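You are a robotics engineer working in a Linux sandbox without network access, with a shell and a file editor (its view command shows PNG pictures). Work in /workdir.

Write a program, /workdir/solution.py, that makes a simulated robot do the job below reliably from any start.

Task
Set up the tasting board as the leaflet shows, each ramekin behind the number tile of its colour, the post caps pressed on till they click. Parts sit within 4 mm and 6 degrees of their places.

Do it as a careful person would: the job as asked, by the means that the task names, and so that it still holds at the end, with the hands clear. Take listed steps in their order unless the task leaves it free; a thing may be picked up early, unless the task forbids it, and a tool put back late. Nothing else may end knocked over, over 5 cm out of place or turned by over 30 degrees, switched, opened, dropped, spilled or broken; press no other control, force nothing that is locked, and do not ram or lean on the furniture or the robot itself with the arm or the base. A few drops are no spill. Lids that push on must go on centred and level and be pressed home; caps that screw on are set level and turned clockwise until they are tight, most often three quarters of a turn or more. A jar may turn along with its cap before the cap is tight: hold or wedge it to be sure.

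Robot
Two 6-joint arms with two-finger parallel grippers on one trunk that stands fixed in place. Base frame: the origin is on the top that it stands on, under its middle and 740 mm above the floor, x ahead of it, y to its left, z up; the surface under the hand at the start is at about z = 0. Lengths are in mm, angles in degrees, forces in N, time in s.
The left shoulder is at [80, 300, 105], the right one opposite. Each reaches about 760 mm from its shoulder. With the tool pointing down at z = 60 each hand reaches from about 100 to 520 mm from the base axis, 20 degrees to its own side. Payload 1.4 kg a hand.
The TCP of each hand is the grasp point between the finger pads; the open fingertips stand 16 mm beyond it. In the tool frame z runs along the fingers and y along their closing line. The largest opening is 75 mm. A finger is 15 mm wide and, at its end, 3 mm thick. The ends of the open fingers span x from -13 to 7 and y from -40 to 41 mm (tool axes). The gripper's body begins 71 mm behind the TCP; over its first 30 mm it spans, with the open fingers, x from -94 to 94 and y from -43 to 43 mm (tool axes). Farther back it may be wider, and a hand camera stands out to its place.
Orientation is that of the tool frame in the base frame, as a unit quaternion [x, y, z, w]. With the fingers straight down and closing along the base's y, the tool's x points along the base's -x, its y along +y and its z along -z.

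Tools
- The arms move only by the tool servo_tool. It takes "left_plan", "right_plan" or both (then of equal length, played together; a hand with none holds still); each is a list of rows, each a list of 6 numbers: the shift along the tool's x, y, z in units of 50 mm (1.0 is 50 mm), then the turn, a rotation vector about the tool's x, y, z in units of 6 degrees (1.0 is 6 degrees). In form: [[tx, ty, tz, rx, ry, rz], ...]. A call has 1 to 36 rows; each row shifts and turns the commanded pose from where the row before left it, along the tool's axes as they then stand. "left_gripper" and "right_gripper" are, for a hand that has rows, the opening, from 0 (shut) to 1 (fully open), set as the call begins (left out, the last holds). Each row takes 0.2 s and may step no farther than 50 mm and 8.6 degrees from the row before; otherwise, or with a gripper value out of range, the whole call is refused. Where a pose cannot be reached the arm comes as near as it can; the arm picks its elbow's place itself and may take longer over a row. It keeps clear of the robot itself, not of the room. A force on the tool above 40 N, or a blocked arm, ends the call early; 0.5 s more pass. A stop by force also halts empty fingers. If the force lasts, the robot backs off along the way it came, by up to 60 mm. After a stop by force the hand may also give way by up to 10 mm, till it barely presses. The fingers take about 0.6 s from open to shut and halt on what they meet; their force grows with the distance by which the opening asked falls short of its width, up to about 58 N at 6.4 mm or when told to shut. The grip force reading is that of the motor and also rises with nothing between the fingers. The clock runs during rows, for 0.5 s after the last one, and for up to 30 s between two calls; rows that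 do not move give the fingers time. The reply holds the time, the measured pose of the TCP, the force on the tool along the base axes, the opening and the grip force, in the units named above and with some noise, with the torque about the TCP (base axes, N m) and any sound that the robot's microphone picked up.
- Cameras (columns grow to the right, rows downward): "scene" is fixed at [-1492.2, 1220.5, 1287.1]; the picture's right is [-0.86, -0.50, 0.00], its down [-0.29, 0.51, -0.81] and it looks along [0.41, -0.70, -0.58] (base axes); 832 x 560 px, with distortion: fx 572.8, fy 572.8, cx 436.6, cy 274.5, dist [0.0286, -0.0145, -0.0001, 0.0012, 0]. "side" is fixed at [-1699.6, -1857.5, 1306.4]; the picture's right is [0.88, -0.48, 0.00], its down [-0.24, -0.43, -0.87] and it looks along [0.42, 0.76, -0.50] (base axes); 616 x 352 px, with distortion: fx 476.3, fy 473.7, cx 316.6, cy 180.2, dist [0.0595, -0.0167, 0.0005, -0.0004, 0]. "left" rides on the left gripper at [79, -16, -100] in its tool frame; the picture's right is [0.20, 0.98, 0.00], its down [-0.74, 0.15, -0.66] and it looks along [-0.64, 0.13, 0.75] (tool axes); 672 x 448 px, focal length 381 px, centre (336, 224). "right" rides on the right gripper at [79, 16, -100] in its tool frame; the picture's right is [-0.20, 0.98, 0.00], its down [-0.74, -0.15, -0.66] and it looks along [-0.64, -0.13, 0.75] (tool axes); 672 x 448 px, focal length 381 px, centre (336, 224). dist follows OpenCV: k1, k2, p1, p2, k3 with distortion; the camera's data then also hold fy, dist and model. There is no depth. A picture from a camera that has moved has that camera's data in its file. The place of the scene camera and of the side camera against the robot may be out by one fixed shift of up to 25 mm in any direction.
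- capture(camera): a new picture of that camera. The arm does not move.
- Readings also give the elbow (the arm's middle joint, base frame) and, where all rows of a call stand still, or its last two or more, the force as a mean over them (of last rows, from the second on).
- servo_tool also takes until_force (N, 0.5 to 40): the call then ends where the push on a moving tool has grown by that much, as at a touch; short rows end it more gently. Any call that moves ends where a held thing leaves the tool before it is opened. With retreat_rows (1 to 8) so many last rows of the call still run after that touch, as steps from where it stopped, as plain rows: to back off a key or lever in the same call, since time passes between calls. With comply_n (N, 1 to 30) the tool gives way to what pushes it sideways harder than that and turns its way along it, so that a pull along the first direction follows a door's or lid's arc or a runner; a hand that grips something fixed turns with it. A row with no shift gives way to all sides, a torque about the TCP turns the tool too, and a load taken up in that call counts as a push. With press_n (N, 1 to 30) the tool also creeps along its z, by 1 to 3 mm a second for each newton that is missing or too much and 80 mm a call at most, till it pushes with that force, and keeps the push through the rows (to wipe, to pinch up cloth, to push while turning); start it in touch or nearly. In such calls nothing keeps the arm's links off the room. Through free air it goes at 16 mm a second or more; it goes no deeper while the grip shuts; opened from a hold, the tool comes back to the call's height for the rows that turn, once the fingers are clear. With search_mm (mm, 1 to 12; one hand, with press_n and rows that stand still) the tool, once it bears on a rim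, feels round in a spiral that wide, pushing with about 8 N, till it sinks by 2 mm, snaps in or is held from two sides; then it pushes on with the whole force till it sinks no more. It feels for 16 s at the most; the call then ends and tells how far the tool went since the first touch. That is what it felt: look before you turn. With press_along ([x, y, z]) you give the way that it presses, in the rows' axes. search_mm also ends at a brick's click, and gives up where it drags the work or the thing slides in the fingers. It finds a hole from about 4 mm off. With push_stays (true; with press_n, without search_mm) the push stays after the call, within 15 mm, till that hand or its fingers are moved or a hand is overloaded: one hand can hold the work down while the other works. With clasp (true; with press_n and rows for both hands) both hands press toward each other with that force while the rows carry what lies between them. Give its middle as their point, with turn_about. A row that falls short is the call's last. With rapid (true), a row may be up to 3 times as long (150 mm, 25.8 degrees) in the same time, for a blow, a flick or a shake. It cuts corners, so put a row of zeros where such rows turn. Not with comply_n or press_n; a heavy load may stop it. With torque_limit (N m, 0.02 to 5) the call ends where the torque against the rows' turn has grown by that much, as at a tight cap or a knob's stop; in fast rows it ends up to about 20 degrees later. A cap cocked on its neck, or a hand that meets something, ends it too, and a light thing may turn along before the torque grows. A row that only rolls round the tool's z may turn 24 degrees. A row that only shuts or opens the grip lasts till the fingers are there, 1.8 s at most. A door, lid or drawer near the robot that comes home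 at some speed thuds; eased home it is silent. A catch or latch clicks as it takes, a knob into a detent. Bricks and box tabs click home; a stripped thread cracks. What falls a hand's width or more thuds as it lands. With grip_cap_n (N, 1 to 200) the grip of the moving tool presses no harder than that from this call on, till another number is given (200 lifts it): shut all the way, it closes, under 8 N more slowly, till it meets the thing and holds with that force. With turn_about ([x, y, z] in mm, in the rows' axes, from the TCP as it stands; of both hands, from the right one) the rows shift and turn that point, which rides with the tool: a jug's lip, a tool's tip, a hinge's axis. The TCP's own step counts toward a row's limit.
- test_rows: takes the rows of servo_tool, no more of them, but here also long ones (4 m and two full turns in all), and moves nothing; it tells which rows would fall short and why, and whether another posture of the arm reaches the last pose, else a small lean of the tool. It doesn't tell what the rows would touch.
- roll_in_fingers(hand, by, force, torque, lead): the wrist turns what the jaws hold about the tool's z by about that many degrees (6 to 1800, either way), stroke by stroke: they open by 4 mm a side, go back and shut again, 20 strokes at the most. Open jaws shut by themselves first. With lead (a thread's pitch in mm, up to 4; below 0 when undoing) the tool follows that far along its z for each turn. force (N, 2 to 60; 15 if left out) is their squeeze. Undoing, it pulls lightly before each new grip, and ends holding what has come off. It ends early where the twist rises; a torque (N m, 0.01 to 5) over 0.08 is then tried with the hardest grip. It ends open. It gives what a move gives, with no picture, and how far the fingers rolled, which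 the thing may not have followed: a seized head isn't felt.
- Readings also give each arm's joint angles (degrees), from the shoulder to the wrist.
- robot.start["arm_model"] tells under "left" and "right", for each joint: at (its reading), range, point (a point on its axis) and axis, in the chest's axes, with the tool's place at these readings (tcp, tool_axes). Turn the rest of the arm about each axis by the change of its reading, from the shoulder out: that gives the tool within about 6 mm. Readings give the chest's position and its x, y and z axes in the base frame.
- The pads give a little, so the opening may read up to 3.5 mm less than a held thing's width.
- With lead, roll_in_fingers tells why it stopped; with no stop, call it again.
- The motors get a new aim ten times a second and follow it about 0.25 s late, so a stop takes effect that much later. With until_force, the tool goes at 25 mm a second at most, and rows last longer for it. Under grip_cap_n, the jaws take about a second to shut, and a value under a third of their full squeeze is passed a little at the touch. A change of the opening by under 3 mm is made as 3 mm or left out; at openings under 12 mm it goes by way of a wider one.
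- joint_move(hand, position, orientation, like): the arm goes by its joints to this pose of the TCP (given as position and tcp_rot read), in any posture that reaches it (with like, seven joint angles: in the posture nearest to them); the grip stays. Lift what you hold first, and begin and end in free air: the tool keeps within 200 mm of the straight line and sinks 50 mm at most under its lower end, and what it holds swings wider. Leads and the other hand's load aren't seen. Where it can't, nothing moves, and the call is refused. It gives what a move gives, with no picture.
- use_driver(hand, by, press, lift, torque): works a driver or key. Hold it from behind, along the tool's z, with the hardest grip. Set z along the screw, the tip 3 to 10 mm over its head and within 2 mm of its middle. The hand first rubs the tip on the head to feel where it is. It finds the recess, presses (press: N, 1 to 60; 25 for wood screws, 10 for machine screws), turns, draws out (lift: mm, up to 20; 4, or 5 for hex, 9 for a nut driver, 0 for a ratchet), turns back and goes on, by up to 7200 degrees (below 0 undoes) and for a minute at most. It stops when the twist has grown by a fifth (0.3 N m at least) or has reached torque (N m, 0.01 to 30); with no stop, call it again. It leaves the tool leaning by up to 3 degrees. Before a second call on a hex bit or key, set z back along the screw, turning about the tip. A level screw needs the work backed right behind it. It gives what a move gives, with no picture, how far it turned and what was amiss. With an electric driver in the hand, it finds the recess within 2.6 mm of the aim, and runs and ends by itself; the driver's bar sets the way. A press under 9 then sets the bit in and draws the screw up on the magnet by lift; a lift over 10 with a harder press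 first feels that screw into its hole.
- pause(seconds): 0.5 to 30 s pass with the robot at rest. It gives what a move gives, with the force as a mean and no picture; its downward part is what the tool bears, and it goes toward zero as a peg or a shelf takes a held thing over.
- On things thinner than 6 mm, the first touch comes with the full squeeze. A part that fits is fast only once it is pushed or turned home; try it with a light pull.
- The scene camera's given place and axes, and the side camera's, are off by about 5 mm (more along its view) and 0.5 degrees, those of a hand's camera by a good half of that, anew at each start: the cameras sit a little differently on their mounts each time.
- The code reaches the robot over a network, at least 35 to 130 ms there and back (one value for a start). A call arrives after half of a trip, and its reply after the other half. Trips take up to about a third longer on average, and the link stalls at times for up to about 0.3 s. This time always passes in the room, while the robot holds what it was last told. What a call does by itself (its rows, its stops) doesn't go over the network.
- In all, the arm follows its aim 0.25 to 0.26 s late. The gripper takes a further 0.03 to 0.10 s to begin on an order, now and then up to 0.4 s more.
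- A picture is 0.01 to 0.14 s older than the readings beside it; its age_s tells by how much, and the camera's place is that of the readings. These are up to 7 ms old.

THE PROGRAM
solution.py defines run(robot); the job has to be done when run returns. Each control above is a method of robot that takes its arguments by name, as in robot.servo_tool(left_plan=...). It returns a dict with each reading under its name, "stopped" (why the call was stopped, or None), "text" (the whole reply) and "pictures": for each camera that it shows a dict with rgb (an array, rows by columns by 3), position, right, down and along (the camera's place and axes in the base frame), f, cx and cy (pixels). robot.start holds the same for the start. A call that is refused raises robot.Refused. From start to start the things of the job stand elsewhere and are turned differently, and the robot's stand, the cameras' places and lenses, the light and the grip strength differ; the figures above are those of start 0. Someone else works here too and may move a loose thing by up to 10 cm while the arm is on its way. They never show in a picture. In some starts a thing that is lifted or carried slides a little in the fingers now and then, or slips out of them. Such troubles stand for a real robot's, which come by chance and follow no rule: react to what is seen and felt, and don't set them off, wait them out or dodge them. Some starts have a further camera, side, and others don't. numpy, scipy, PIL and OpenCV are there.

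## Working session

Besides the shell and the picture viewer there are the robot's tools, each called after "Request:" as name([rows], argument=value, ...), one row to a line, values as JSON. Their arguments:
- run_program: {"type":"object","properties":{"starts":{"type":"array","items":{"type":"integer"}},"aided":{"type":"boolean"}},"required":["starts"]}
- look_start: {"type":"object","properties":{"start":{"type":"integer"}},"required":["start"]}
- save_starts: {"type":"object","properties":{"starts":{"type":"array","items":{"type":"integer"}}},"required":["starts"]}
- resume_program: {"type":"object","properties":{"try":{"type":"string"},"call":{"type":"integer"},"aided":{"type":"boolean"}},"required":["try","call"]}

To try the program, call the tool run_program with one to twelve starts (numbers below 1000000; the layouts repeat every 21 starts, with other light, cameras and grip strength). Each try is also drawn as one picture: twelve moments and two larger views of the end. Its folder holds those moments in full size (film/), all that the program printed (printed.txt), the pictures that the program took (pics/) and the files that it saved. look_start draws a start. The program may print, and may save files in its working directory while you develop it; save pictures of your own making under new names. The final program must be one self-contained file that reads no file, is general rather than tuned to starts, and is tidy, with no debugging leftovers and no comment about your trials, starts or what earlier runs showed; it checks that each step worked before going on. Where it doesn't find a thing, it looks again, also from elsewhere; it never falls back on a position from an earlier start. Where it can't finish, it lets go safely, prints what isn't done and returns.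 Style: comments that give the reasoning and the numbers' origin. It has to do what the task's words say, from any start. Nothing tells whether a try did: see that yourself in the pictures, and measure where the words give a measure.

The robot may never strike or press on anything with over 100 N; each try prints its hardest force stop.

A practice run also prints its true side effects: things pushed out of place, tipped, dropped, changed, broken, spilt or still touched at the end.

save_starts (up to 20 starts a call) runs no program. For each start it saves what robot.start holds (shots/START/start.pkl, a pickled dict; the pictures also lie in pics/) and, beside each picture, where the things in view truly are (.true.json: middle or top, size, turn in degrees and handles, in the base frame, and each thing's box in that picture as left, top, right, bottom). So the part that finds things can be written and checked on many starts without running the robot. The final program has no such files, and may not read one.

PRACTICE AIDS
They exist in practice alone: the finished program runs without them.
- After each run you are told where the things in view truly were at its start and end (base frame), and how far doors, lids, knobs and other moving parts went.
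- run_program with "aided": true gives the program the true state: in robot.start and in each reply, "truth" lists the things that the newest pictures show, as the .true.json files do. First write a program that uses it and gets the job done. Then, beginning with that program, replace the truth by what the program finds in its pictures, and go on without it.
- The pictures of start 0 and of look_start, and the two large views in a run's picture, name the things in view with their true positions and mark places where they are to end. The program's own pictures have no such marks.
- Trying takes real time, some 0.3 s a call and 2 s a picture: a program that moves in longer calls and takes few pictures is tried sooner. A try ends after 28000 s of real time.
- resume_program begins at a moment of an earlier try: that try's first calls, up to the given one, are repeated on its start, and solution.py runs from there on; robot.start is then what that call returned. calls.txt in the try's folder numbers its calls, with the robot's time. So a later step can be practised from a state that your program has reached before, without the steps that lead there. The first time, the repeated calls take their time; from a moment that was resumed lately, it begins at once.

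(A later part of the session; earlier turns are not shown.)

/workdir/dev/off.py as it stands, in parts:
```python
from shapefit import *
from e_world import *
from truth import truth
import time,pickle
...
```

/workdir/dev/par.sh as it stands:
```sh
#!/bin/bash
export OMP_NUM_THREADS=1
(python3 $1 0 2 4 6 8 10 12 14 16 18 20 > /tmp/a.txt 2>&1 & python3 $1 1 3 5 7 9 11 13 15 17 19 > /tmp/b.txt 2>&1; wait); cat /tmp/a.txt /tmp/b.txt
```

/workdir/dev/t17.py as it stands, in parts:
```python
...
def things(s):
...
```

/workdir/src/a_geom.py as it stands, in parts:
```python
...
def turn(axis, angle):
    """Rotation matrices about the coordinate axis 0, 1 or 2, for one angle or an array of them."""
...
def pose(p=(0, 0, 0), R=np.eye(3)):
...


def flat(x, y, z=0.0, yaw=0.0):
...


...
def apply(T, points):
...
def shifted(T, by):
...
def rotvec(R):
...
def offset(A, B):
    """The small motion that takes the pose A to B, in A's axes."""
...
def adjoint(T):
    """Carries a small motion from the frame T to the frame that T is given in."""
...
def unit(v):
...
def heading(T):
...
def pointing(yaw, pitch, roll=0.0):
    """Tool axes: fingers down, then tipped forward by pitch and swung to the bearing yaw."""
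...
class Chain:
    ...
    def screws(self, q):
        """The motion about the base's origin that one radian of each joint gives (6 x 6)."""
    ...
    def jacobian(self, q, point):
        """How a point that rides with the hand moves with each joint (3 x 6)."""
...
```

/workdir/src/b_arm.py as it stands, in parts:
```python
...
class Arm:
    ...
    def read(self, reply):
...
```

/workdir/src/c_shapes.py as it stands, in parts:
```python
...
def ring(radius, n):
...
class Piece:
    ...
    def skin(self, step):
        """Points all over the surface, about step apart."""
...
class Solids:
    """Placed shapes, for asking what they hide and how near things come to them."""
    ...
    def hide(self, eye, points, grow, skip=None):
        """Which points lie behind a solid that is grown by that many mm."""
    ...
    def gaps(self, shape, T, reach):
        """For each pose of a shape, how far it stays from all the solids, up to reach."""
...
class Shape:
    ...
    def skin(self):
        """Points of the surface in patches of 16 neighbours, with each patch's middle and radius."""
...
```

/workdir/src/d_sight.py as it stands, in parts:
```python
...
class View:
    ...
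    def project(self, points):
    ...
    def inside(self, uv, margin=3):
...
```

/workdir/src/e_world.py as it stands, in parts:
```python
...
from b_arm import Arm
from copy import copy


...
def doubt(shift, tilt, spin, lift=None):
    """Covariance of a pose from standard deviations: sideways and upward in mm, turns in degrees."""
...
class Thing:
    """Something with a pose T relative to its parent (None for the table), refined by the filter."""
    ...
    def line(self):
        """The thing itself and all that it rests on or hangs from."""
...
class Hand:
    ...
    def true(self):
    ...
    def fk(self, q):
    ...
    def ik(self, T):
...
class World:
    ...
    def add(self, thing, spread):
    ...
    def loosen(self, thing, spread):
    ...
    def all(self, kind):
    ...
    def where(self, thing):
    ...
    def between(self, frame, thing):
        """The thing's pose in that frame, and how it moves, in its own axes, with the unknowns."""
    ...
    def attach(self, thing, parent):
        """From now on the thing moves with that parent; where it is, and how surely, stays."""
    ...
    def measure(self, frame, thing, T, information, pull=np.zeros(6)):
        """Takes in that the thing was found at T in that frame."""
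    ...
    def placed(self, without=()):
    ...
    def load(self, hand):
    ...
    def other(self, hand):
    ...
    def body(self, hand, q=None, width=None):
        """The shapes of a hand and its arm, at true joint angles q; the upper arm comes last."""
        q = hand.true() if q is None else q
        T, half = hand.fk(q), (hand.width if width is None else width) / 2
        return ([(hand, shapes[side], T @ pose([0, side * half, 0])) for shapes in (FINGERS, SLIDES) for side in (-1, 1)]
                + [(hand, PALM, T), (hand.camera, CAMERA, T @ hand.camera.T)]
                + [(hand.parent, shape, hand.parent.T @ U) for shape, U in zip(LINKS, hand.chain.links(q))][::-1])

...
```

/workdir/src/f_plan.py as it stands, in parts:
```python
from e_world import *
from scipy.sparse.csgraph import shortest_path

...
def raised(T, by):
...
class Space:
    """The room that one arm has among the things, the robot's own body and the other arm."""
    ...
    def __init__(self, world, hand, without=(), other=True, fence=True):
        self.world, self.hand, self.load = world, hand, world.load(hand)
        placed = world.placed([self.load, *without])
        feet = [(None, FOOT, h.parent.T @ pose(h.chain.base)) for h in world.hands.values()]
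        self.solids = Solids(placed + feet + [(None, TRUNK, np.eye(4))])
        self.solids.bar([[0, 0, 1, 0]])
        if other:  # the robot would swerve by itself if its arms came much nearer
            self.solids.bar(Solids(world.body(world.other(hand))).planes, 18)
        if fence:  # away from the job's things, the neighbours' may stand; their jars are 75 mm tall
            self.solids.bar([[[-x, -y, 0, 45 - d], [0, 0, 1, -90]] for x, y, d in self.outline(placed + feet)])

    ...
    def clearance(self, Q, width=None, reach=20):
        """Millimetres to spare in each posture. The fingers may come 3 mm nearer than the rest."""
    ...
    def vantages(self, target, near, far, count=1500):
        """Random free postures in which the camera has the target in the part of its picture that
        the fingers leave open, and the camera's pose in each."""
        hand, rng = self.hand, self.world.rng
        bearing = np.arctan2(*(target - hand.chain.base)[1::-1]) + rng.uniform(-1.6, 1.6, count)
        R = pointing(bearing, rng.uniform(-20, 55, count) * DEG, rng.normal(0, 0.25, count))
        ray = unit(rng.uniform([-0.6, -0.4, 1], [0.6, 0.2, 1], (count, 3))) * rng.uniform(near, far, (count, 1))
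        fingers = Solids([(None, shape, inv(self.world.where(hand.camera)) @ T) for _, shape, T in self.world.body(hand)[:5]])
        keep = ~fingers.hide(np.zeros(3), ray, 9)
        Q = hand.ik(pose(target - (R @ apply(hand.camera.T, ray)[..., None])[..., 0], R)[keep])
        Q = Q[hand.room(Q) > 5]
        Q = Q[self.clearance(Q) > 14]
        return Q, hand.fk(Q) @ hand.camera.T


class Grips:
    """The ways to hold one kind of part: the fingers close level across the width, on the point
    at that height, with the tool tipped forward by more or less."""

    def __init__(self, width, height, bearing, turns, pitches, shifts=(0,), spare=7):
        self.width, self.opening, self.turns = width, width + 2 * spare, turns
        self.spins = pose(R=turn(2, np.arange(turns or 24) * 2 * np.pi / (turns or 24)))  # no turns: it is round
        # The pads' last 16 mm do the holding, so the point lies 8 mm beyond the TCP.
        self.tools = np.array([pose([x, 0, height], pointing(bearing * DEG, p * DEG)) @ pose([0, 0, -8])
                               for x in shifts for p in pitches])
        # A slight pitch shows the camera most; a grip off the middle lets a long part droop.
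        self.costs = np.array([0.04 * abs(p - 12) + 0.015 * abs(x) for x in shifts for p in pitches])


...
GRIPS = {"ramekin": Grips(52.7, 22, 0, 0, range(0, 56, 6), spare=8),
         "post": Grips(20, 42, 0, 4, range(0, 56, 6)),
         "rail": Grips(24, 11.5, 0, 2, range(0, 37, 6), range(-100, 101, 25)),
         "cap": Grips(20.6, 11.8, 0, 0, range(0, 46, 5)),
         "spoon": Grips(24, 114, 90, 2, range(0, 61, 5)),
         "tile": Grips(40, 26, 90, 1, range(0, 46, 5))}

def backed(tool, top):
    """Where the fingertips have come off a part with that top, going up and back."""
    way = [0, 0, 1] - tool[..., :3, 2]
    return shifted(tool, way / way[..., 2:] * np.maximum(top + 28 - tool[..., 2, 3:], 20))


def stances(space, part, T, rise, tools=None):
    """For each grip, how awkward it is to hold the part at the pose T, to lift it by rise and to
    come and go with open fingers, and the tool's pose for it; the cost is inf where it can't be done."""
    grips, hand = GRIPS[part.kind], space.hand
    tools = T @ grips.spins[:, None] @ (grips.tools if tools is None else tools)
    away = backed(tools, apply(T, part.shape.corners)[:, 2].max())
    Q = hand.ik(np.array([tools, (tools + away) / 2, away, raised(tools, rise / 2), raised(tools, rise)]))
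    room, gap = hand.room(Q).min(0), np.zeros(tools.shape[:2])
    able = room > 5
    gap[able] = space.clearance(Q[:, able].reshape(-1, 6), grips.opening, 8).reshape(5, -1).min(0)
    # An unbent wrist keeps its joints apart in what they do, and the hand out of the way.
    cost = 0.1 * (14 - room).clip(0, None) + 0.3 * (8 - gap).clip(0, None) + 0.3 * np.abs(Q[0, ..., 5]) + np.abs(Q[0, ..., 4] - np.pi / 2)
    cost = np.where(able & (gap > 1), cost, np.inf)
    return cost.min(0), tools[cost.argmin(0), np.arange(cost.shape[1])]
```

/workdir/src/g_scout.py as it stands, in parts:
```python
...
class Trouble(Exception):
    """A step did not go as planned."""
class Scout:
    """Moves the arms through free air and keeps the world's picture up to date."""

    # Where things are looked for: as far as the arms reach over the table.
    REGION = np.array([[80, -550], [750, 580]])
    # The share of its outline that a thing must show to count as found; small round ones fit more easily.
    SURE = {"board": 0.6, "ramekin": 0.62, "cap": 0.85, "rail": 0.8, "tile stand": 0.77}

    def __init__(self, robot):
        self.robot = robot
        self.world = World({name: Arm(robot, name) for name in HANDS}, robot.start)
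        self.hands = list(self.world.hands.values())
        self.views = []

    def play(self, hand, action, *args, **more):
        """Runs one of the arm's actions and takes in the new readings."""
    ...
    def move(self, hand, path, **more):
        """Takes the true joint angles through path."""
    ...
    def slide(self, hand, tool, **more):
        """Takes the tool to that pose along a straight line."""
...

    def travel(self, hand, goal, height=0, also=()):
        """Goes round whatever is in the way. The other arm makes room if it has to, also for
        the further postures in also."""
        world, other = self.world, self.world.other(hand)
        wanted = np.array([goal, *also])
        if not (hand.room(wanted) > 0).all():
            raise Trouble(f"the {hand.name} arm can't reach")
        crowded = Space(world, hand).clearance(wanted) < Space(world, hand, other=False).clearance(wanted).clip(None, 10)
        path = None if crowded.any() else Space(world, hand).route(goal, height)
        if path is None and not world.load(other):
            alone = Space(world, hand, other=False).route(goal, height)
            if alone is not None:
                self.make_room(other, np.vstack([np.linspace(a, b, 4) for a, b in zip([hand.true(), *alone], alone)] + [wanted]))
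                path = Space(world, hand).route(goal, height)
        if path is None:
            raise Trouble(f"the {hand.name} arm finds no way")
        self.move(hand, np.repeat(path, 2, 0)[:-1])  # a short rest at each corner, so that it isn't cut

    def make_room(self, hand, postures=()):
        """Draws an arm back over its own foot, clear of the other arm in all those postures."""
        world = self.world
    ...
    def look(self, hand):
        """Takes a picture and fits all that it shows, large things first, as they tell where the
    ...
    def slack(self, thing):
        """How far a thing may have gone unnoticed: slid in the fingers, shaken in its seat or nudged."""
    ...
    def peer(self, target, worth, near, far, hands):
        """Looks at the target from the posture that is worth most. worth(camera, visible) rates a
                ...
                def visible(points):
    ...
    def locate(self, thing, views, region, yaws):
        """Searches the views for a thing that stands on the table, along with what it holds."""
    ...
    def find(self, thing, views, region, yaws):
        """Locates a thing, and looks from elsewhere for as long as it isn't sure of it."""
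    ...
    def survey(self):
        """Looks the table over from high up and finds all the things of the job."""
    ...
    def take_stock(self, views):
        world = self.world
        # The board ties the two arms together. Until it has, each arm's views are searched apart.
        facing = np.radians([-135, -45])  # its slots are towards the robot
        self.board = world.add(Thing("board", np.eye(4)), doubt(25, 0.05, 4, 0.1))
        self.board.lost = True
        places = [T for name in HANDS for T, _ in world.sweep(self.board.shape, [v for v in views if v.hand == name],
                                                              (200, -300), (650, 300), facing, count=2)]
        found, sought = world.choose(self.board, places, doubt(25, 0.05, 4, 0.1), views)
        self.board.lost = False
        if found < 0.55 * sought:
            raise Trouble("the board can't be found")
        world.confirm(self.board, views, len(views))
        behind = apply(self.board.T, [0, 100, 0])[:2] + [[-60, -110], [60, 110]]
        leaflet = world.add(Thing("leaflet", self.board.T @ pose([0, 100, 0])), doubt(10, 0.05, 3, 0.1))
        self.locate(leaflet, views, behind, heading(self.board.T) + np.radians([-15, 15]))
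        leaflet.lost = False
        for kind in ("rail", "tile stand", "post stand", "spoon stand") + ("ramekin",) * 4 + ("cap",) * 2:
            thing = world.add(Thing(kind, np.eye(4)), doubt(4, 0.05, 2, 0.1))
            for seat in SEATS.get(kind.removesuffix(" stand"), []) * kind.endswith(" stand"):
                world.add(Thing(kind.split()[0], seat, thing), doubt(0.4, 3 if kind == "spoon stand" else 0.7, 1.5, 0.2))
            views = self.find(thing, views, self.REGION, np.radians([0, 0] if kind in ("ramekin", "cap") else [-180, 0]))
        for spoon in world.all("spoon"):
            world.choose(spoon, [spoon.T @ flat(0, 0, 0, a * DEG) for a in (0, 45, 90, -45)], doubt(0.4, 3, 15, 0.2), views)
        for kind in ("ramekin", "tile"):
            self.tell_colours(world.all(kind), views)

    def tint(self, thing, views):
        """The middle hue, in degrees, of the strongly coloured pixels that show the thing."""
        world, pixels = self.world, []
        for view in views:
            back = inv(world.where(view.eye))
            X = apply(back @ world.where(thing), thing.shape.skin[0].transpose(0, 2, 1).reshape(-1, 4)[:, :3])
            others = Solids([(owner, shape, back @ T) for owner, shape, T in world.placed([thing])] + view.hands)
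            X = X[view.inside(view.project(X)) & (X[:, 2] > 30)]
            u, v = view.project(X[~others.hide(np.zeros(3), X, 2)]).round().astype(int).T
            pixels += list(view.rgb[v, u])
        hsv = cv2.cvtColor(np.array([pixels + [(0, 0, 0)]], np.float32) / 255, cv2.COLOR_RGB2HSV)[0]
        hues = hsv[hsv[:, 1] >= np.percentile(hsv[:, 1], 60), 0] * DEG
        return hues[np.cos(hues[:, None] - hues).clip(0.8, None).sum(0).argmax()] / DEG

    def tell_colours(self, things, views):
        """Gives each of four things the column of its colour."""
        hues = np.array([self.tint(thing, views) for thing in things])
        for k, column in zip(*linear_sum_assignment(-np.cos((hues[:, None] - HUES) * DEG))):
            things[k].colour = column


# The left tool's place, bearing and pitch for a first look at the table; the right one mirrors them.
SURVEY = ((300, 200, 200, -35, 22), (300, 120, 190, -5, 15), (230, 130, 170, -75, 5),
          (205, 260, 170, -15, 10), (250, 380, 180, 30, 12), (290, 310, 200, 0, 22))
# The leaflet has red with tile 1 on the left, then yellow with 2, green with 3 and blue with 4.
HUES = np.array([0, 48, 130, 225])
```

```bash
cd /workdir/src; python3 - <<'E'
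s=open('g_scout.py').read()
a=s.index('    def tint(self');b=s.index("# The left tool's place")
s=s[:a]+'''    def tint(self, thing, views):
        """How much greener and bluer than red the sides of the thing look (log ratios)."""
        world, pixels = self.world, [(1, 1, 1)]
        points = thing.shape.pieces[-1].skin(3)
        points = points[(points[:, 2] > 12) & (points[:, 2] < 30)]
        for view in views:
            back = inv(world.where(view.eye))
            T = back @ world.where(thing)
            X = apply(T, points[~thing.shape.solid.hide(inv(T)[:3, 3], points, -0.5)])
            X = X[view.inside(view.project(X)) & (X[:, 2] > 30)]
            others = Solids([(owner, shape, back @ U) for owner, shape, U in world.placed([thing])] + view.hands)
            u, v = view.project(X[~others.hide(np.zeros(3), X, 2)]).round().astype(int).T
            pixels += list(view.rgb[v, u])
        pixels = np.log(np.array(pixels) + 8.0)
        return np.median(pixels[:, 1:] - pixels[:, :1], 0)

    def tell_colours(self, things, views):
        """Gives each of four things the column of its colour. Taking off the mean of the four
        takes off the camera's colour cast."""
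        tints = np.array([self.tint(thing, views) for thing in things])
        unlike = (((tints - tints.mean(0))[:, None] - (TINTS - TINTS.mean(0))) ** 2).sum(2)
        for k, column in zip(*linear_sum_assignment(unlike)):
            things[k].colour = int(column)


'''+s[b:]
s=s.replace("HUES = np.array([0, 48, 130, 225])","TINTS = np.array([[-1.1, -1.2], [-0.3, -1.3], [0.2, -0.3], [0.1, 0.6]])")
s=s.replace('''        leaflet = world.add(Thing("leaflet", self.board.T @ pose([0, 100, 0])), doubt(10, 0.05, 3, 0.1))
        self.locate(leaflet, views, behind, heading(self.board.T) + np.radians([-15, 15]))
        leaflet.lost = False
''','''        leaflet = world.add(Thing("leaflet", self.board.T @ pose([0, 72, 0])), doubt(10, 0.05, 3, 0.1))
        views = self.find(leaflet, views, behind, heading(self.board.T) + np.radians([-15, 15]))
''')
s=s.replace('SURE = {"board": 0.6,','SURE = {"board": 0.6, "leaflet": 0.5,')
open('g_scout.py','w').write(s)
s=open('f_plan.py').read()
s=s.replace('''        if other:  # the robot''','''        self.solids.bar(Solids([(t, t.shape, t.T) for t in world.all("leaflet") if t.lost]).planes)
        if other:  # the robot''')
s=s.replace('''        Q = Q[self.clearance(Q) > 14]
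''','''        Q = np.vstack([hand.true(), Q[self.clearance(Q) > 14]])
''')
open('f_plan.py','w').write(s)
E
cat > h_job.py <<'E'
from g_scout import *


# ---------------------------------------------------------------- the job

class Place:
    """Where a part can stand: at the pose T on a parent. On its way down it has to enter a hole,
    or go onto a peg, at each of the heights in gates."""

    def __init__(self, kind, parent, T, gates=(), colour=None):
        self.kind, self.parent, self.T, self.gates, self.colour = kind, parent, T, gates, colour
        self.rise = max(gates, default=0) + 12


# The points of each part that have to hit their mark, and by how many mm they may miss it.
AIMS = {"ramekin": ([[0, 0, 0]], 1.2), "post": ([[-7, -7, 0], [7, 7, 0]], 0.25),
        "rail": ([[-POST_X, 0, 0], [POST_X, 0, 0]], 0.6), "cap": ([[0, 0, 0]], 0.4),
        "spoon": ([[0, 0, 0]], 0.35), "tile": ([[-20, 0, 0], [20, 0, 0]], 0.25)}
# How deep the parts sit in their stands.
SUNK = {"post": 14, "spoon": 27, "tile": 9}


class Job(Scout):
    def places(self):
        """The leaflet's steps, in its order."""
        board = self.board
        return {"ramekin": [Place("ramekin", board, flat(x, RECESS_Y, 16), (8,), k) for k, x in enumerate(COLUMNS)],
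                "post": [Place("post", board, flat(x, RAIL_Y, 10), (14,)) for x in (-POST_X, POST_X)],
                "rail": [Place("rail", board, flat(0, RAIL_Y, 73), (23,))],
                "cap": [Place("cap", board, flat(x, RAIL_Y, 85), (11,)) for x in (-POST_X, POST_X)],
                "spoon": [Place("spoon", board, flat(x, RAIL_Y, 12), (73, 12)) for x in COLUMNS],
                "tile": [Place("tile", board, flat(x, SLOT_Y, 15), (9,), k) for k, x in enumerate(COLUMNS)]}

    def goal(self, part, place, like=None):
        """The place's pose, turned as far as the part's symmetry allows towards the pose like."""
        T, turns = self.world.where(place.parent) @ place.T, GRIPS[part.kind].turns
        R = T[:3, :3].T @ (self.world.where(part) if like is None else like)[:3, :3]
        spin = np.arctan2(R[1, 0] - R[0, 1], R[0, 0] + R[1, 1])
        return T @ flat(0, 0, 0, np.round(spin * turns / (2 * np.pi)) * 2 * np.pi / turns if turns else spin)

    def error(self, part, place):
        """The part's shift and turn from its place, in the place's axes."""
        return offset(self.goal(part, place), self.world.where(part))

    def sits(self, part, place):
        error = self.error(part, place)
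        return not part.lost and np.linalg.norm(error[:3]) < 3 and np.linalg.norm(error[3:]) < 5 * DEG

    def rise(self, part):
        """How far a part has to go up to come free."""
        seat = next((p for p in self.steps[part.kind] if np.linalg.norm(self.error(part, p)[:2]) < 5), None)
        return seat.rise if seat else 12 + (SUNK[part.kind] if part.parent else 0)

    def ways(self, part, T, rise):
        """The cost and the tool's pose for each hand and grip, with the part at T."""
        spaces = [Space(self.world, hand, [part], other=False, fence=False) for hand in self.hands]
        costs, tools = zip(*[stances(space, part, T, rise) for space in spaces])
        return np.array(costs) + GRIPS[part.kind].costs / 2, np.array(tools)

    def stops(self, part):
        """Places to put a part down on its way from one hand to the other."""
        world = self.world
        if part.kind == "spoon":  # it can't stand by itself, but it can wait in another hole
            return [p for p in self.steps["spoon"] if not any(self.sits(t, p) for t in world.all("spoon"))]
        space = Space(world, self.hands[0], [part], other=False)
        T = np.array([flat(x, y, 0, heading(self.board.T)) for x in range(170, 480, 30) for y in range(-270, 280, 30)])
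        gap = space.solids.gaps(part.shape, raised(T, 30), 40), Solids(world.placed([part])).gaps(part.shape, T, 40)
        T = T[(gap[0] > 5) & (gap[1] > 18)]
        return [Place(part.kind, None, U) for U in T[world.rng.permutation(len(T))[:40]]]

    def plan(self, pairs):
        """The easiest next carry for one of the (part, place) pairs: straight there, or else to a
        stop on the way. Returns the hand, the part, the tool's pose on it and where it goes."""
        world, options = self.world, []
        takes = {part: self.ways(part, world.where(part), self.rise(part)) for part in {part: 0 for part, _ in pairs}}
        puts = {place: self.ways(part, world.where(place.parent) @ place.T, place.rise) for part, place in pairs}
        for part, place in pairs:
            options.append((takes[part][0] + puts[place][0], part, place))
        if min(cost.min() for cost, _, _ in options) > 8:
            for part in takes:
                for stop in self.stops(part):
                    there = self.ways(part, world.where(stop.parent) @ stop.T, stop.rise)[0]
                    onward = min((there + puts[place][0]).min() for other, place in pairs if other is part)
                    options.append((takes[part][0] + there + onward + 4, part, stop))
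        cost, part, place = min(options, key=lambda option: option[0].min())
        if np.isinf(cost.min()):
            raise Trouble(f"no hand can carry a {part.kind} to its place")
        h, k = np.unravel_index(cost.argmin(), cost.shape)
        return self.hands[h], part, inv(world.where(part)) @ takes[part][1][h, k], place

    def steer(self, hand, wanted, mm, deg, tries=3):
        """Corrects the tool's pose until it is that near to wanted()."""
        for _ in range(tries):
            error = offset(wanted(), self.world.where(hand))
            if np.linalg.norm(error[:3]) < mm and np.linalg.norm(error[3:]) < deg * DEG:
                return
            self.slide(hand, wanted(), mm=12)

    def check(self, hand, part):
        """Looks whether a part that is about to be taken is still there, and finds it if it isn't."""
        match = self.look(hand).get(part)
        if not (match and match.good):
            self.regain(part)
            raise Trouble(f"the {part.kind} wasn't where it had been")

    def regain(self, part):
        """Finds a part again, or the stand that holds it, within a hand's width and a bit."""
        root = part.line()[-1]
        middle = self.world.where(root)[:2, 3]
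        yaws = heading(root.T) + np.radians([0, 0] if root.kind in ("ramekin", "cap") else [-60, 60])
        self.find(root, self.views[-1:], middle + [[-130, -130], [130, 130]], yaws)

    def take(self, hand, part, grip):
        world, grips = self.world, GRIPS[part.kind]
        tool = lambda: world.where(part) @ grip
        away = lambda: backed(tool(), apply(world.where(part), part.shape.corners)[:, 2].max())
        rise = self.rise(part)
        self.travel(hand, hand.ik(away()), 150, [hand.ik(tool())], grips.opening)
        self.check(hand, part)
        self.steer(hand, away, 4, 2)
        self.slide(hand, raised(tool(), 5), mm=16)
        self.check(hand, part)
        self.steer(hand, tool, 1.2, 1.2)
        self.play(hand, "grip", 0, 60)
        if not -5 < hand.width - grips.width < 3:
            self.let_go(hand, part)
            raise Trouble(f"the fingers missed the {part.kind}")
        # The pads draw the part to their middle and square it up; a spoon's bowl may stay askew.
        stand = part.parent
        world.attach(part, hand)
        to_part, askew = adjoint(inv(part.T)), (5 if part.kind == "spoon" else 0.5) * DEG
        world.loosen(part, to_part @ np.diag(np.square([0.3, 2, 0.3, 0.04, 0.01, 0.04])) @ to_part.T)
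        to_tool = adjoint(inv(grip))
        world.measure(hand, part, inv(grip), to_tool.T @ np.diag([0, 0.3 ** -2, 0, askew ** -2, 0, askew ** -2]) @ to_tool)
        self.slide(hand, world.where(part) @ pose([0, 0, rise]) @ inv(part.T), mm=8, free=False)
        self.play(hand, "ease")
        if stand:
            world.loosen(stand, 0.1 * self.slack(stand))

    def let_go(self, hand, part):
        """Opens the fingers without a push left in the arm, and backs them off the part."""
        self.play(hand, "ease")
        self.play(hand, "grip", GRIPS[part.kind].opening)
        top = apply(self.world.where(part), part.shape.corners)[:, 2].max()
        self.slide(hand, backed(self.world.where(hand), top), mm=16)

    def blur(self, part, place):
        """The covariance, in the base's axes, of the least sure of the points that are to hit
        their mark, and that point in the part's frame."""
        H, R = self.world.between(place.parent, part)[1], self.world.where(part)[:3, :3]
        moves = [(R @ adjoint(pose(np.negative(key)))[:3] @ H, key) for key in AIMS[part.kind][0]]
        return max(((M @ self.world.P @ M.T, key) for M, key in moves), key=lambda item: item[0].trace())

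    def watch(self, hand, part, place, gate):
        """Has the other hand look at the part's foot and its mark from where that tells most."""
        spread, key = self.blur(part, place)
        foot, mark = apply(self.world.where(part), key), apply(raised(self.goal(part, place), gate), key)
        loop = ring(min(GRIPS[part.kind].width / 2, 7), 8)
        points = np.vstack([mark + loop + [0, 0, 0.5], foot + loop * 1.5 + [0, 0, 3], foot + loop * 1.5 + [0, 0, 10]])

        def worth(camera, visible):
            ray = mark - camera[:3, 3]
            across = (np.eye(3) - np.outer(unit(ray), unit(ray))) / (0.0007 ** 2 * ray @ ray)  # a quarter pixel
            left = np.linalg.inv(np.linalg.inv(spread + 0.04 * np.eye(3)) + across)
            return visible(points).mean() ** 2 / np.sqrt(left.diagonal() @ [1, 1, 0.3])

        return self.peer(mark, worth, 150, 330, [self.world.other(hand)])

    def landing(self, hand, part, place, height, joints, bias):
        """The posture, changed in those joints alone, that puts the part at that height over its place."""
        q, keys = hand.true(), np.array(AIMS[part.kind][0], float)
        goal = raised(self.goal(part, place), height)
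        marks = apply(goal, keys + bias)
        for _ in range(3):
            T = hand.fk(q) @ part.T
            points = apply(T, keys)
            J = np.array([hand.chain.jacobian(q, p) for p in points])
            A, b = [J[:, 2].mean(0)], [(marks - points)[:, 2].mean()]
            if len(joints) > 1:  # a degree of tilt counts as much as a tenth of a millimetre
                A += [*J[:, :2].reshape(-1, 6), *(6 * hand.chain.screws(q)[3:])]
                b += [*(marks - points)[:, :2].ravel(), *(6 * rotvec(goal[:3, :3] @ T[:3, :3].T))]
            q[joints] += np.linalg.lstsq(np.array(A)[:, joints], b, rcond=None)[0]
        return q, (marks - points)[:, :2]

    def enter(self, hand, part, place, gate, bias):
        """Aims the part with the wrist, whose joints move smoothly, and lowers it through a gate
        with the shoulder alone, as each further joint would add its own jerk. Tells if it went in."""
        world, tolerance = self.world, AIMS[part.kind][1]
        for _ in range(5):
            if np.abs(self.landing(hand, part, place, gate, [1], bias)[1]).max() < tolerance / 2.5:
                break
            q = self.landing(hand, part, place, gate, [1, 3, 4, 5], bias)[0]
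            q[1] = hand.true()[1]
            self.move(hand, [q])
        depth = min(gate + 1, 8)
        self.move(hand, [self.landing(hand, part, place, gate - depth, [1], bias)[0]], mm=2.5, free=False)
        return self.error(part, place)[2] < gate - 4

    def jolted(self, hand, part, place):
        """After a touch, the arm may have bent unseen, and the part and its place may have shifted."""
        self.world.P[hand.slots[18:], hand.slots[18:]] += (0.15 * DEG) ** 2
        self.world.loosen(part, 0.05 * self.slack(part))
        if place.parent:
            self.world.loosen(place.parent, 0.005 * self.slack(place.parent))

    def put(self, hand, part, place):
        world = self.world
        space = Space(world, hand, other=False, fence=False)
        costs, tools = stances(space, part, world.where(place.parent) @ place.T, place.rise, inv(part.T)[None])
        if np.isinf(costs[0]):
            raise Trouble(f"the {part.kind} can't be put there as it is held")
        like = tools[0] @ part.T
        over = lambda height: lambda: raised(self.goal(part, place, like), height) @ inv(part.T)
        self.travel(hand, hand.ik(over(place.rise)()), 0, [hand.ik(over(0)())])
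        world.loosen(part, 0.1 * self.slack(part))
        self.look(hand)
        for gate in place.gates:
            for attempt in range(8):
                self.steer(hand, over(gate + 4), 2, 1)
                self.look(hand)
                if AIMS[part.kind][1] < 1 or attempt:
                    self.watch(hand, part, place, gate)
                self.steer(hand, over(gate + 4), 3, 1.5)
                bias = np.zeros(3)
                if self.enter(hand, part, place, gate, bias):
                    break
                self.jolted(hand, part, place)
                self.look(hand)
                self.slide(hand, raised(world.where(hand), 6), mm=8, free=False)
                self.play(hand, "ease")
            else:
                raise Trouble(f"the {part.kind} doesn't go in")
        self.slide(hand, over(-1.5)(), mm=4, free=False)
        if part.kind == "cap" and place.parent:
            self.press(hand, part, place)
        self.jolted(hand, part, place)
        self.look(hand)
        world.attach(part, place.parent)
        self.let_go(hand, part)
        world.loosen(part, self.slack(part))
        self.look(hand)

    def press(self, hand, part, place):
        for newtons in (8, 14, 20, 26, 30):
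            self.play(hand, "push", self.world.where(part)[:3, 3], newtons)
            if "click" in hand.arm.text:
                return

    def step(self, kind):
        world = self.world
        for _ in range(4 * len(self.steps[kind]) + 4):
            free = [p for p in self.steps[kind] if not any(self.sits(t, p) and t.colour == p.colour for t in world.all(kind))]
            loose = [t for t in world.all(kind) if not any(self.sits(t, p) and t.colour == p.colour for p in self.steps[kind])]
            if not free:
                return True
            try:
                hand, part, grip, place = self.plan([(t, p) for t in loose for p in free if t.colour == p.colour])
                self.take(hand, part, grip)
                self.put(hand, part, place)
            except Trouble as trouble:
                self.recover(trouble)
        return False

    def recover(self, trouble):
        if any(self.world.load(hand) for hand in self.hands):
            raise trouble

    def work(self):
        self.survey()
        self.steps = self.places()
        for kind in self.steps:
            self.step(kind)
E
python3 - <<'E'
s=open('/workdir/src/g_scout.py').read()
s=s.replace('''    def travel(self, hand, goal, height=0, also=()):
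        """Goes round whatever is in the way. The other arm makes room if it has to, also for
        the further postures in also."""''','''    def travel(self, hand, goal, height=0, also=(), opening=None):
        """Goes round whatever is in the way, and sets the fingers to the opening. The other arm
        makes room if it has to, also for the further postures in also."""''')
s=s.replace('''        crowded = Space(world, hand).clearance(wanted) < Space(world, hand, other=False).clearance(wanted).clip(None, 10)
''','''        with_other, without = (Space(world, hand, other=k, fence=False).clearance(wanted, opening) for k in (True, False))
        crowded = with_other < without.clip(None, 10)
''')
s=s.replace('''        self.move(hand, np.repeat(path, 2, 0)[:-1])  # a short rest at each corner, so that it isn't cut
''','''        self.move(hand, np.repeat(path, 2, 0)[:-1])  # a short rest at each corner, so that it isn't cut
        if opening and abs(hand.width - opening) > 2:
            self.play(hand, "grip", opening)
''')
open('/workdir/src/g_scout.py','w').write(s)
E
cd ../dev; cat > t26.py <<'E'
from off import *
from h_job import *
def loadjob(s):
    J=Job.__new__(Job);J.world,J.views,J.board=pickle.load(open(f'/workdir/data/w{s}.pkl','rb'));J.hands=list(J.world.hands.values());J.steps=J.places();return J
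if __name__=='__main__':
  for s in map(int,sys.argv[1:]):
    t0=time.time();J=loadjob(s);W=J.world;out=str(s)
    for kind in('ramekin','tile'):
        T=np.array([J.tint(t,J.views) for t in W.all(kind)]);J.tell_colours(W.all(kind),J.views)
        if s<4: print(T[np.argsort([t.colour for t in W.all(kind)])].round(2).tolist())
    for kind in J.steps:
        out+=' |'+kind[:3]
        for _ in range(10):
            free=[p for p in J.steps[kind] if not any(J.sits(t,p) and t.colour==p.colour for t in W.all(kind))]
            loose=[t for t in W.all(kind) if not any(J.sits(t,p) and t.colour==p.colour for p in J.steps[kind])]
            if not free: break
            try: hand,part,grip,place=J.plan([(t,p) for t in loose for p in free if t.colour==p.colour])
            except Trouble as e: out+=' FAIL%d'%len(free);break
            out+=' %s%d%s'%(hand.name[0],round(np.arccos(-grip[2,2])/DEG),'' if place.parent else '*')
            if kind=='rail': out+='x%d'%grip[0,3]
            part.parent,part.T=place.parent,place.T
    print(out,'%.0fs'%(time.time()-t0),flush=True)
E
time ./par.sh t26.py
```

```text
[[-0.68, -0.87], [-0.26, -1.09], [0.15, -0.27], [-0.06, 0.21]]
[[-0.78, -1.04], [-0.35, -1.02], [0.19, -0.31], [-0.11, 0.15]]
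0 |ram l12 l12 l18 l30 |pos r18 l48 |rai l36x-4 |cap l15 r35 |spo r40 r45 r55 FAIL1 |til l10 r10 l10 l15 2s
[[-0.87, -1.16], [-0.38, -1.3], [0.09, -0.43], [-0.11, 0.15]]
[[-0.81, -1.15], [-0.41, -1.37], [-0.09, -0.49], [-0.22, -0.2]]
2 |ram l12 l24 l30 l42 |pos r12 r42 |rai r24x3 |cap r10 l25 |spo r30 r30 r40 r55 |til l10 r10 r10 r10 2s
/workdir/dev/t26.py:19: RuntimeWarning: invalid value encountered in arccos
  out+=' %s%d%s'%(hand.name[0],round(np.arccos(-grip[2,2])/DEG),'' if place.parent else '*')
Traceback (most recent call last):
  File "/workdir/dev/t26.py", line 19, in <module>
    out+=' %s%d%s'%(hand.name[0],round(np.arccos(-grip[2,2])/DEG),'' if place.parent else '*')
                                 ~~~~~^^^^^^^^^^^^^^^^^^^^^^^^^^^
ValueError: cannot convert float NaN to integer
[[-0.86, -1.12], [-0.34, -1.2], [0.1, -0.42], [-0.11, 0.16]]
[[-0.95, -1.25], [-0.39, -1.28], [-0.03, -0.48], [-0.17, -0.07]]
1 |ram l18 l18 l24 l36 |pos r12 r48 |rai r30x3 |cap l25 r45 |spo r35 r40 r50 FAIL1 |til l10 l10 r10 l15 2s
[[-0.77, -1.01], [-0.31, -1.13], [0.16, -0.32], [-0.06, 0.2]]
[[-0.88, -1.21], [-0.33, -1.14], [0.1, -0.37], [-0.09, 0.22]]
3 |ram l12 l18 l18 l48 |pos l30 r24 |rai r36x104 |cap l25 l40 |spo l55 r50 l60 FAIL1 |til l10 l10 l10 l15 2s
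5 |ram l12 l12 l12 l24 |pos r12 l48 |rai r30x4 |cap l10 r20 |spo r30 r40 r50 FAIL1 |til l10 l10 r10 r10 2s
7 |ram l12 l12 l12 l18 |pos r12 r36 |rai l18x-2 |cap l5 r20 |spo r30 r30 r40 r55 |til l10 r10 l10 r10 3s
9 |ram l12 l12 l12 l24 |pos r24 r12* l12 |rai l30x-4 |cap l10 l45 |spo r40 r50 r60 FAIL1 |til r10 r10 l10 r20 3s
11 |ram l12 l12 l18 l30 |pos r18 l54 |rai l30x-3 |cap l15 l45 |spo r40 r45 r55 FAIL1 |til l10 r10 l10 l15 2s
13 |ram l12 l12 l18 l30 |pos r18 l48 |rai l30x-4 |cap l15 r20 |spo r35 r45 FAIL2 |til r10 r10 l10 r10 2s
15 |ram l12 l12 l18 l30 |pos r18 l48 |rai l36x-29 |cap r20 l20 |spo r35 r45 r55 FAIL1 |til r10 l10 r10 r15 3s
17 |ram l18 l24 l24 l30 |pos r18 l30 |rai r36x54 |cap l35 l45 |spo l45 l50 r45 l60 |til l10 l10 l15 l15 2s
19 |ram l12 l18 l30 l24 |pos r18 r54 |rai l30x-4 |cap l10 r20 |spo r35 r40 r50 r60 |til r10 r15 r10 l10 2s
real	0m25.226s
user	0m24.707s
sys	0m0.800s
```

```bash
cd /workdir/src; python3 - <<'E'
s=open('f_plan.py').read()
a=s.index('class Grips:');b=s.index('def backed(')
s=s[:a]+'''class Grip:
    """A way to hold a part: the fingers close level across that width, on the point at that height
    and shift from its middle, with the tool tipped by pitch towards the bearing."""

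    def __init__(self, width, height, bearing, pitch, shift=0, cost=0):
        self.width, self.opening = width, width + 15
        # The pads' last 16 mm do the holding, so the point lies 8 mm beyond the TCP.
        self.tool = pose([shift, 0, height], pointing(bearing * DEG, pitch * DEG)) @ pose([0, 0, -8])
        # A slight pitch shows the camera most; a grip off the middle lets a long part droop.
        self.cost = cost + 0.04 * abs(pitch - 12) + 0.015 * abs(shift)


# The fingertips reach up to 9.6 mm below the point that they hold, which sets the heights.
GRIPS = {"ramekin": [Grip(52.7, 22, 0, p) for p in range(0, 56, 6)],
         "post": [Grip(20, 42, 0, p) for p in range(0, 56, 6)],
         "rail": [Grip(24, 11.5, 0, p, x) for p in range(0, 37, 6) for x in range(-100, 101, 25)],
         "cap": [Grip(20.6, 11.8, 0, p) for p in range(0, 46, 5)],
         "spoon": [Grip(24, 114, 90, p) for p in range(0, 61, 5)] + [Grip(8, 87, 0, p) for p in range(0, 71, 5)],
         "tile": [Grip(40, 26, 90, p) for p in range(0, 46, 5)]}
# In how many turns about its upright axis a part looks the same; 0 for round ones.
TURNS = {"ramekin": 0, "post": 4, "rail": 2, "cap": 0, "spoon": 2, "tile": 1}


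'''+s[b:]
a=s.index('def stances(')
s=s[:a]+'''def stances(space, part, T, rise, grips):
    """For each grip, how awkward it is to hold the part at the pose T, to lift it by rise and to
    come and go with open fingers, and the tool's pose for it; the cost is inf where it can't be done."""
    hand, turns = space.hand, TURNS[part.kind] or 24
    tools = T @ pose(R=turn(2, np.arange(turns)[:, None] * 2 * np.pi / turns)) @ [grip.tool for grip in grips]
    away = backed(tools, apply(T, part.shape.corners)[:, 2].max())
    Q = hand.ik(np.array([tools, (tools + away) / 2, away, raised(tools, rise / 2), raised(tools, rise)]))
    room, gap = hand.room(Q).min(0), np.zeros(tools.shape[:2])
    able = room > 5
    openings = np.broadcast_to([grip.opening for grip in grips], Q.shape[:-1])
    gap[able] = space.clearance(Q[:, able].reshape(-1, 6), openings[:, able].ravel(), 8).reshape(5, -1).min(0)
    # An unbent wrist keeps its joints apart in what they do, and the hand out of the way.
    bent = 0.3 * np.abs(Q[0, ..., 5]) + np.abs(Q[0, ..., 4] - np.pi / 2)
    cost = np.where(able & (gap > 1), 0.1 * (14 - room).clip(0, None) + 0.3 * (8 - gap).clip(0, None) + bent, np.inf)
    return cost.min(0) + [grip.cost / 2 for grip in grips], tools[cost.argmin(0), np.arange(len(grips))]
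'''
s=s.replace("from scipy.sparse","from copy import copy\nfrom scipy.sparse")
open('f_plan.py','w').write(s)
s=open('e_world.py').read()
s=s.replace("T @ pose([0, side * half, 0])) for shapes","T @ pose(np.multiply.outer(half, [0, side, 0]))) for shapes")
open('e_world.py','w').write(s)

s=open('h_job.py').read()
s=s.replace("GRIPS[part.kind].turns","TURNS[part.kind]")
s=s.replace('''stances(space, part, T, rise) for space in spaces])
        return np.array(costs) + GRIPS[part.kind].costs / 2, np.array(tools)''','''stances(space, part, T, rise, GRIPS[part.kind]) for space in spaces])
        return np.array(costs), np.array(tools)''')
a=s.index("    def plan(self");b=s.index("    def steer(")
s=s[:a]+'''    def plan(self, pairs):
        """The next carry for one of the (part, place) pairs: straight there, or else to a stop on
        the way. Returns the hand, the part, the grip on it and where it goes."""
        world, kind = self.world, pairs[0][0].kind
        takes = {part: self.ways(part, world.where(part), self.rise(part)) for part in dict(pairs)}
        puts, stops = {}, {}

        def put(part, place):
            if place not in puts:
                puts[place] = self.ways(part, world.where(place.parent) @ place.T, place.rise)[0]
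            return puts[place]

        def best(place, via):
            options = [(takes[part][0] + put(part, place), part, place) for part, goal in pairs if goal is place]
            if via and min(cost.min() for cost, _, _ in options) > 7:
                for _, part, _ in options[:]:
                    for stop in stops.setdefault(part, self.stops(part)):
                        onward = (put(part, stop) + put(part, place)).min() + 3
                        options.append((takes[part][0] + put(part, stop) + onward, part, stop))
            return min(options, key=lambda option: option[0].min())

        # The easiest carry comes first, as it makes room for the others. Only the spoons start
        # with the hardest, while other holes are still free to stop in.
        places = list({place: 0 for _, place in pairs})
        options = [best(place, False) for place in places]
        if kind == "spoon" or min(cost.min() for cost, _, _ in options) > 7:
            options = [best(place, True) for place in places]
        options = [option for option in options if np.isfinite(option[0].min())]
        if not options:
            raise Trouble(f"no hand can carry a {kind} to its place")
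        cost, part, place = (max if kind == "spoon" else min)(options, key=lambda option: option[0].min())
        h, k = np.unravel_index(cost.argmin(), cost.shape)
        grip = copy(GRIPS[kind][k])
        grip.tool, self.cost = inv(world.where(part)) @ takes[part][1][h, k], cost.min()
        return self.hands[h], part, grip, place

'''+s[b:]
s=s.replace('''        world, grips = self.world, GRIPS[part.kind]
        tool = lambda: world.where(part) @ grip
''','''        world = self.world
        tool = lambda: world.where(part) @ grip.tool
''').replace("grips.opening","grip.opening").replace("grips.width","grip.width").replace("inv(grip)","inv(grip.tool)")
s=s.replace("self.let_go(hand, part)","self.let_go(hand, part, grip)").replace("def let_go(self, hand, part)","def let_go(self, hand, part, grip)").replace("GRIPS[part.kind].opening","grip.opening")
s=s.replace("ring(min(GRIPS[part.kind].width / 2, 7), 8)","ring(5 if part.kind == \"spoon\" else 8, 8)")
s=s.replace("def put(self, hand, part, place):\n        world = self.world\n","def put(self, hand, part, grip, place):\n        world = self.world\n        grip.tool = inv(part.T)\n").replace("place.rise, inv(part.T)[None])","place.rise, [grip])").replace("self.put(hand, part, place)","self.put(hand, part, grip, place)")
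open('h_job.py','w').write(s)
E
cd ../dev; python3 - <<'E'
s=open('t26.py').read()
s=s.replace("np.arccos(-grip[2,2])","np.arccos(min(1,-grip.tool[2,2]))").replace("grip[0,3]","grip.tool[0,3]").replace("if s<4: print","if 0: print")
s=s.replace("            if kind=='rail'","            if kind=='spoon': out+='%s>%d'%('f' if grip.width<10 else '',J.steps[kind].index(place))\n            if J.cost>5: out+='(%.0f)'%J.cost\n            if kind=='rail'")
open('t26.py','w').write(s)
E
time ./par.sh t26.py
```

```text
0 |ram l12 l12 l18 l30 |pos r18 l48(5) |rai l36x-4 |cap l15 r35 |spo r55>1(8) r45>2(9) r40>3 FAIL1 |til l10 r10 l10 l15 3s
2 |ram l12 l24 l30 l42 |pos r12 r42 |rai r24x3 |cap r10 l25 |spo r50>0 r40>1 r30>2 r30>3 |til l10 r10 r10 r10 1s
4 |ram l12 l12 l12 l30 |pos l18 l24 |rai r36(6)x104 |cap l15 l25 |spo l35>3 l35>2 l45>1 l60>0 |til l10 l10 l10 l0 2s
6 |ram l12 l12 l30 l30 |pos r12 l30 |rai r30x3 |cap l25 r45 |spo r35>3(8) r40>2(8) r55>1(11) FAIL1 |til l10 l10 l10 r10 2s
8 |ram l12 l12 l12 l12 |pos r12 l30 |rai l18x-2 |cap l10 r15 |spo l65f>0(5) r40f>1 r35>2 r30>3 |til l10 r10 l10 r10 2s
10 |ram l12 l12 l24 l36 |pos r12 l54 |rai r36x4 |cap l20 r45 |spo r60>0 r45>1 r35>2 r35>3 |til l10 r10 r10 r15 2s
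12 |ram l12 l12 l12 l24 |pos r12 l54 |rai r30x3 |cap l15 l45 |spo r50>1(8) r35>2(8) r30>3 FAIL1 |til r10 l10 r10 r10 2s
14 |ram l12 l12 l12 l24 |pos r24 l42 |rai l24x-3 |cap l10 FAIL1 |spo r55>1(9) r45>2(9) r40>3 FAIL1 |til r10 l10 r15 l10 4s
16 |ram l12 l12 l24 l30 |pos r24 l48 |rai l30x-3 |cap l15 r40 |spo l65f>0 r55>1 r50>2 FAIL1 |til r10 r15 l10 r15 2s
18 |ram l12 l12 l12 l18 |pos r18 l42 |rai l18x-2 |cap l10 l40 |spo r60>0 r50>1 r40>2 r35>3 |til r10 r10 l10 l10 2s
20 |ram l12 l12 l18 l30 |pos r18 r48 |rai l36x-4 |cap l15 r20 |spo r60>0 r45>1 r35>2 r35>3 |til r10 r10 l10 l15 2s
1 |ram l18 l18 l24 l36 |pos r12 r48 |rai r30x3 |cap l25 r45(6) |spo r40>2(8) r50>1(8) r35>3 FAIL1 |til l10 l10 r10 l15 2s
3 |ram l12 l18 l18 l48 |pos l30 r24 |rai r36(5)x104 |cap l25 l40 |spo l55>2 l60>1 r50>3(8) FAIL1 |til l10 l10 l10 l15 2s
5 |ram l12 l12 l12 l24 |pos r12 l48 |rai r30x4 |cap l10 r20 |spo r40>2(7) r50>1(7) r30>3(8) FAIL1 |til l10 l10 r10 r10 2s
7 |ram l12 l12 l12 l18 |pos r12 r36 |rai l18x-2 |cap l10 r20 |spo r55>0 r40>1 r30>2 r25>3 |til l10 r10 l10 r10 2s
9 |ram l12 l12 l12 l24 |pos r24 r12* l12 |rai l30x-4 |cap l10 l45(6) |spo r50>2(9) r60>1(9) r40>3 FAIL1 |til r10 r10 l10 r20 3s
11 |ram l12 l12 l18 l30 |pos r18 l54 |rai l30x-3 |cap l15 l45(6) |spo r55>1(8) r45>2(8) r40>3 FAIL1 |til l10 r10 l10 l15 2s
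13 |ram l12 l12 l18 l30 |pos r18 l48 |rai l30x-4 |cap l15 r20 |spo r60>0 r50>1 r40>2 r35>3 |til r10 r10 l10 r10 2s
15 |ram l12 l12 l18 l30 |pos r18 l48 |rai l36(5)x-29 |cap r20 l20 |spo r55>1(8) r45>2(9) r35>3 FAIL1 |til r10 l10 r10 r15 2s
17 |ram l18 l24 l24 l30 |pos r18 l30 |rai r36x54 |cap l35 l45 |spo l55>3 l50>2 l60>1 FAIL1 |til l10 l10 l15 l15 2s
19 |ram l12 l18 l30 l24 |pos r18 r54 |rai l30x-4 |cap l10 r20 |spo r60>0 r50>1 r40>2 r40>3 |til r10 r15 r10 l10 2s
real	0m23.327s
user	0m37.573s
sys	0m0.845s
```

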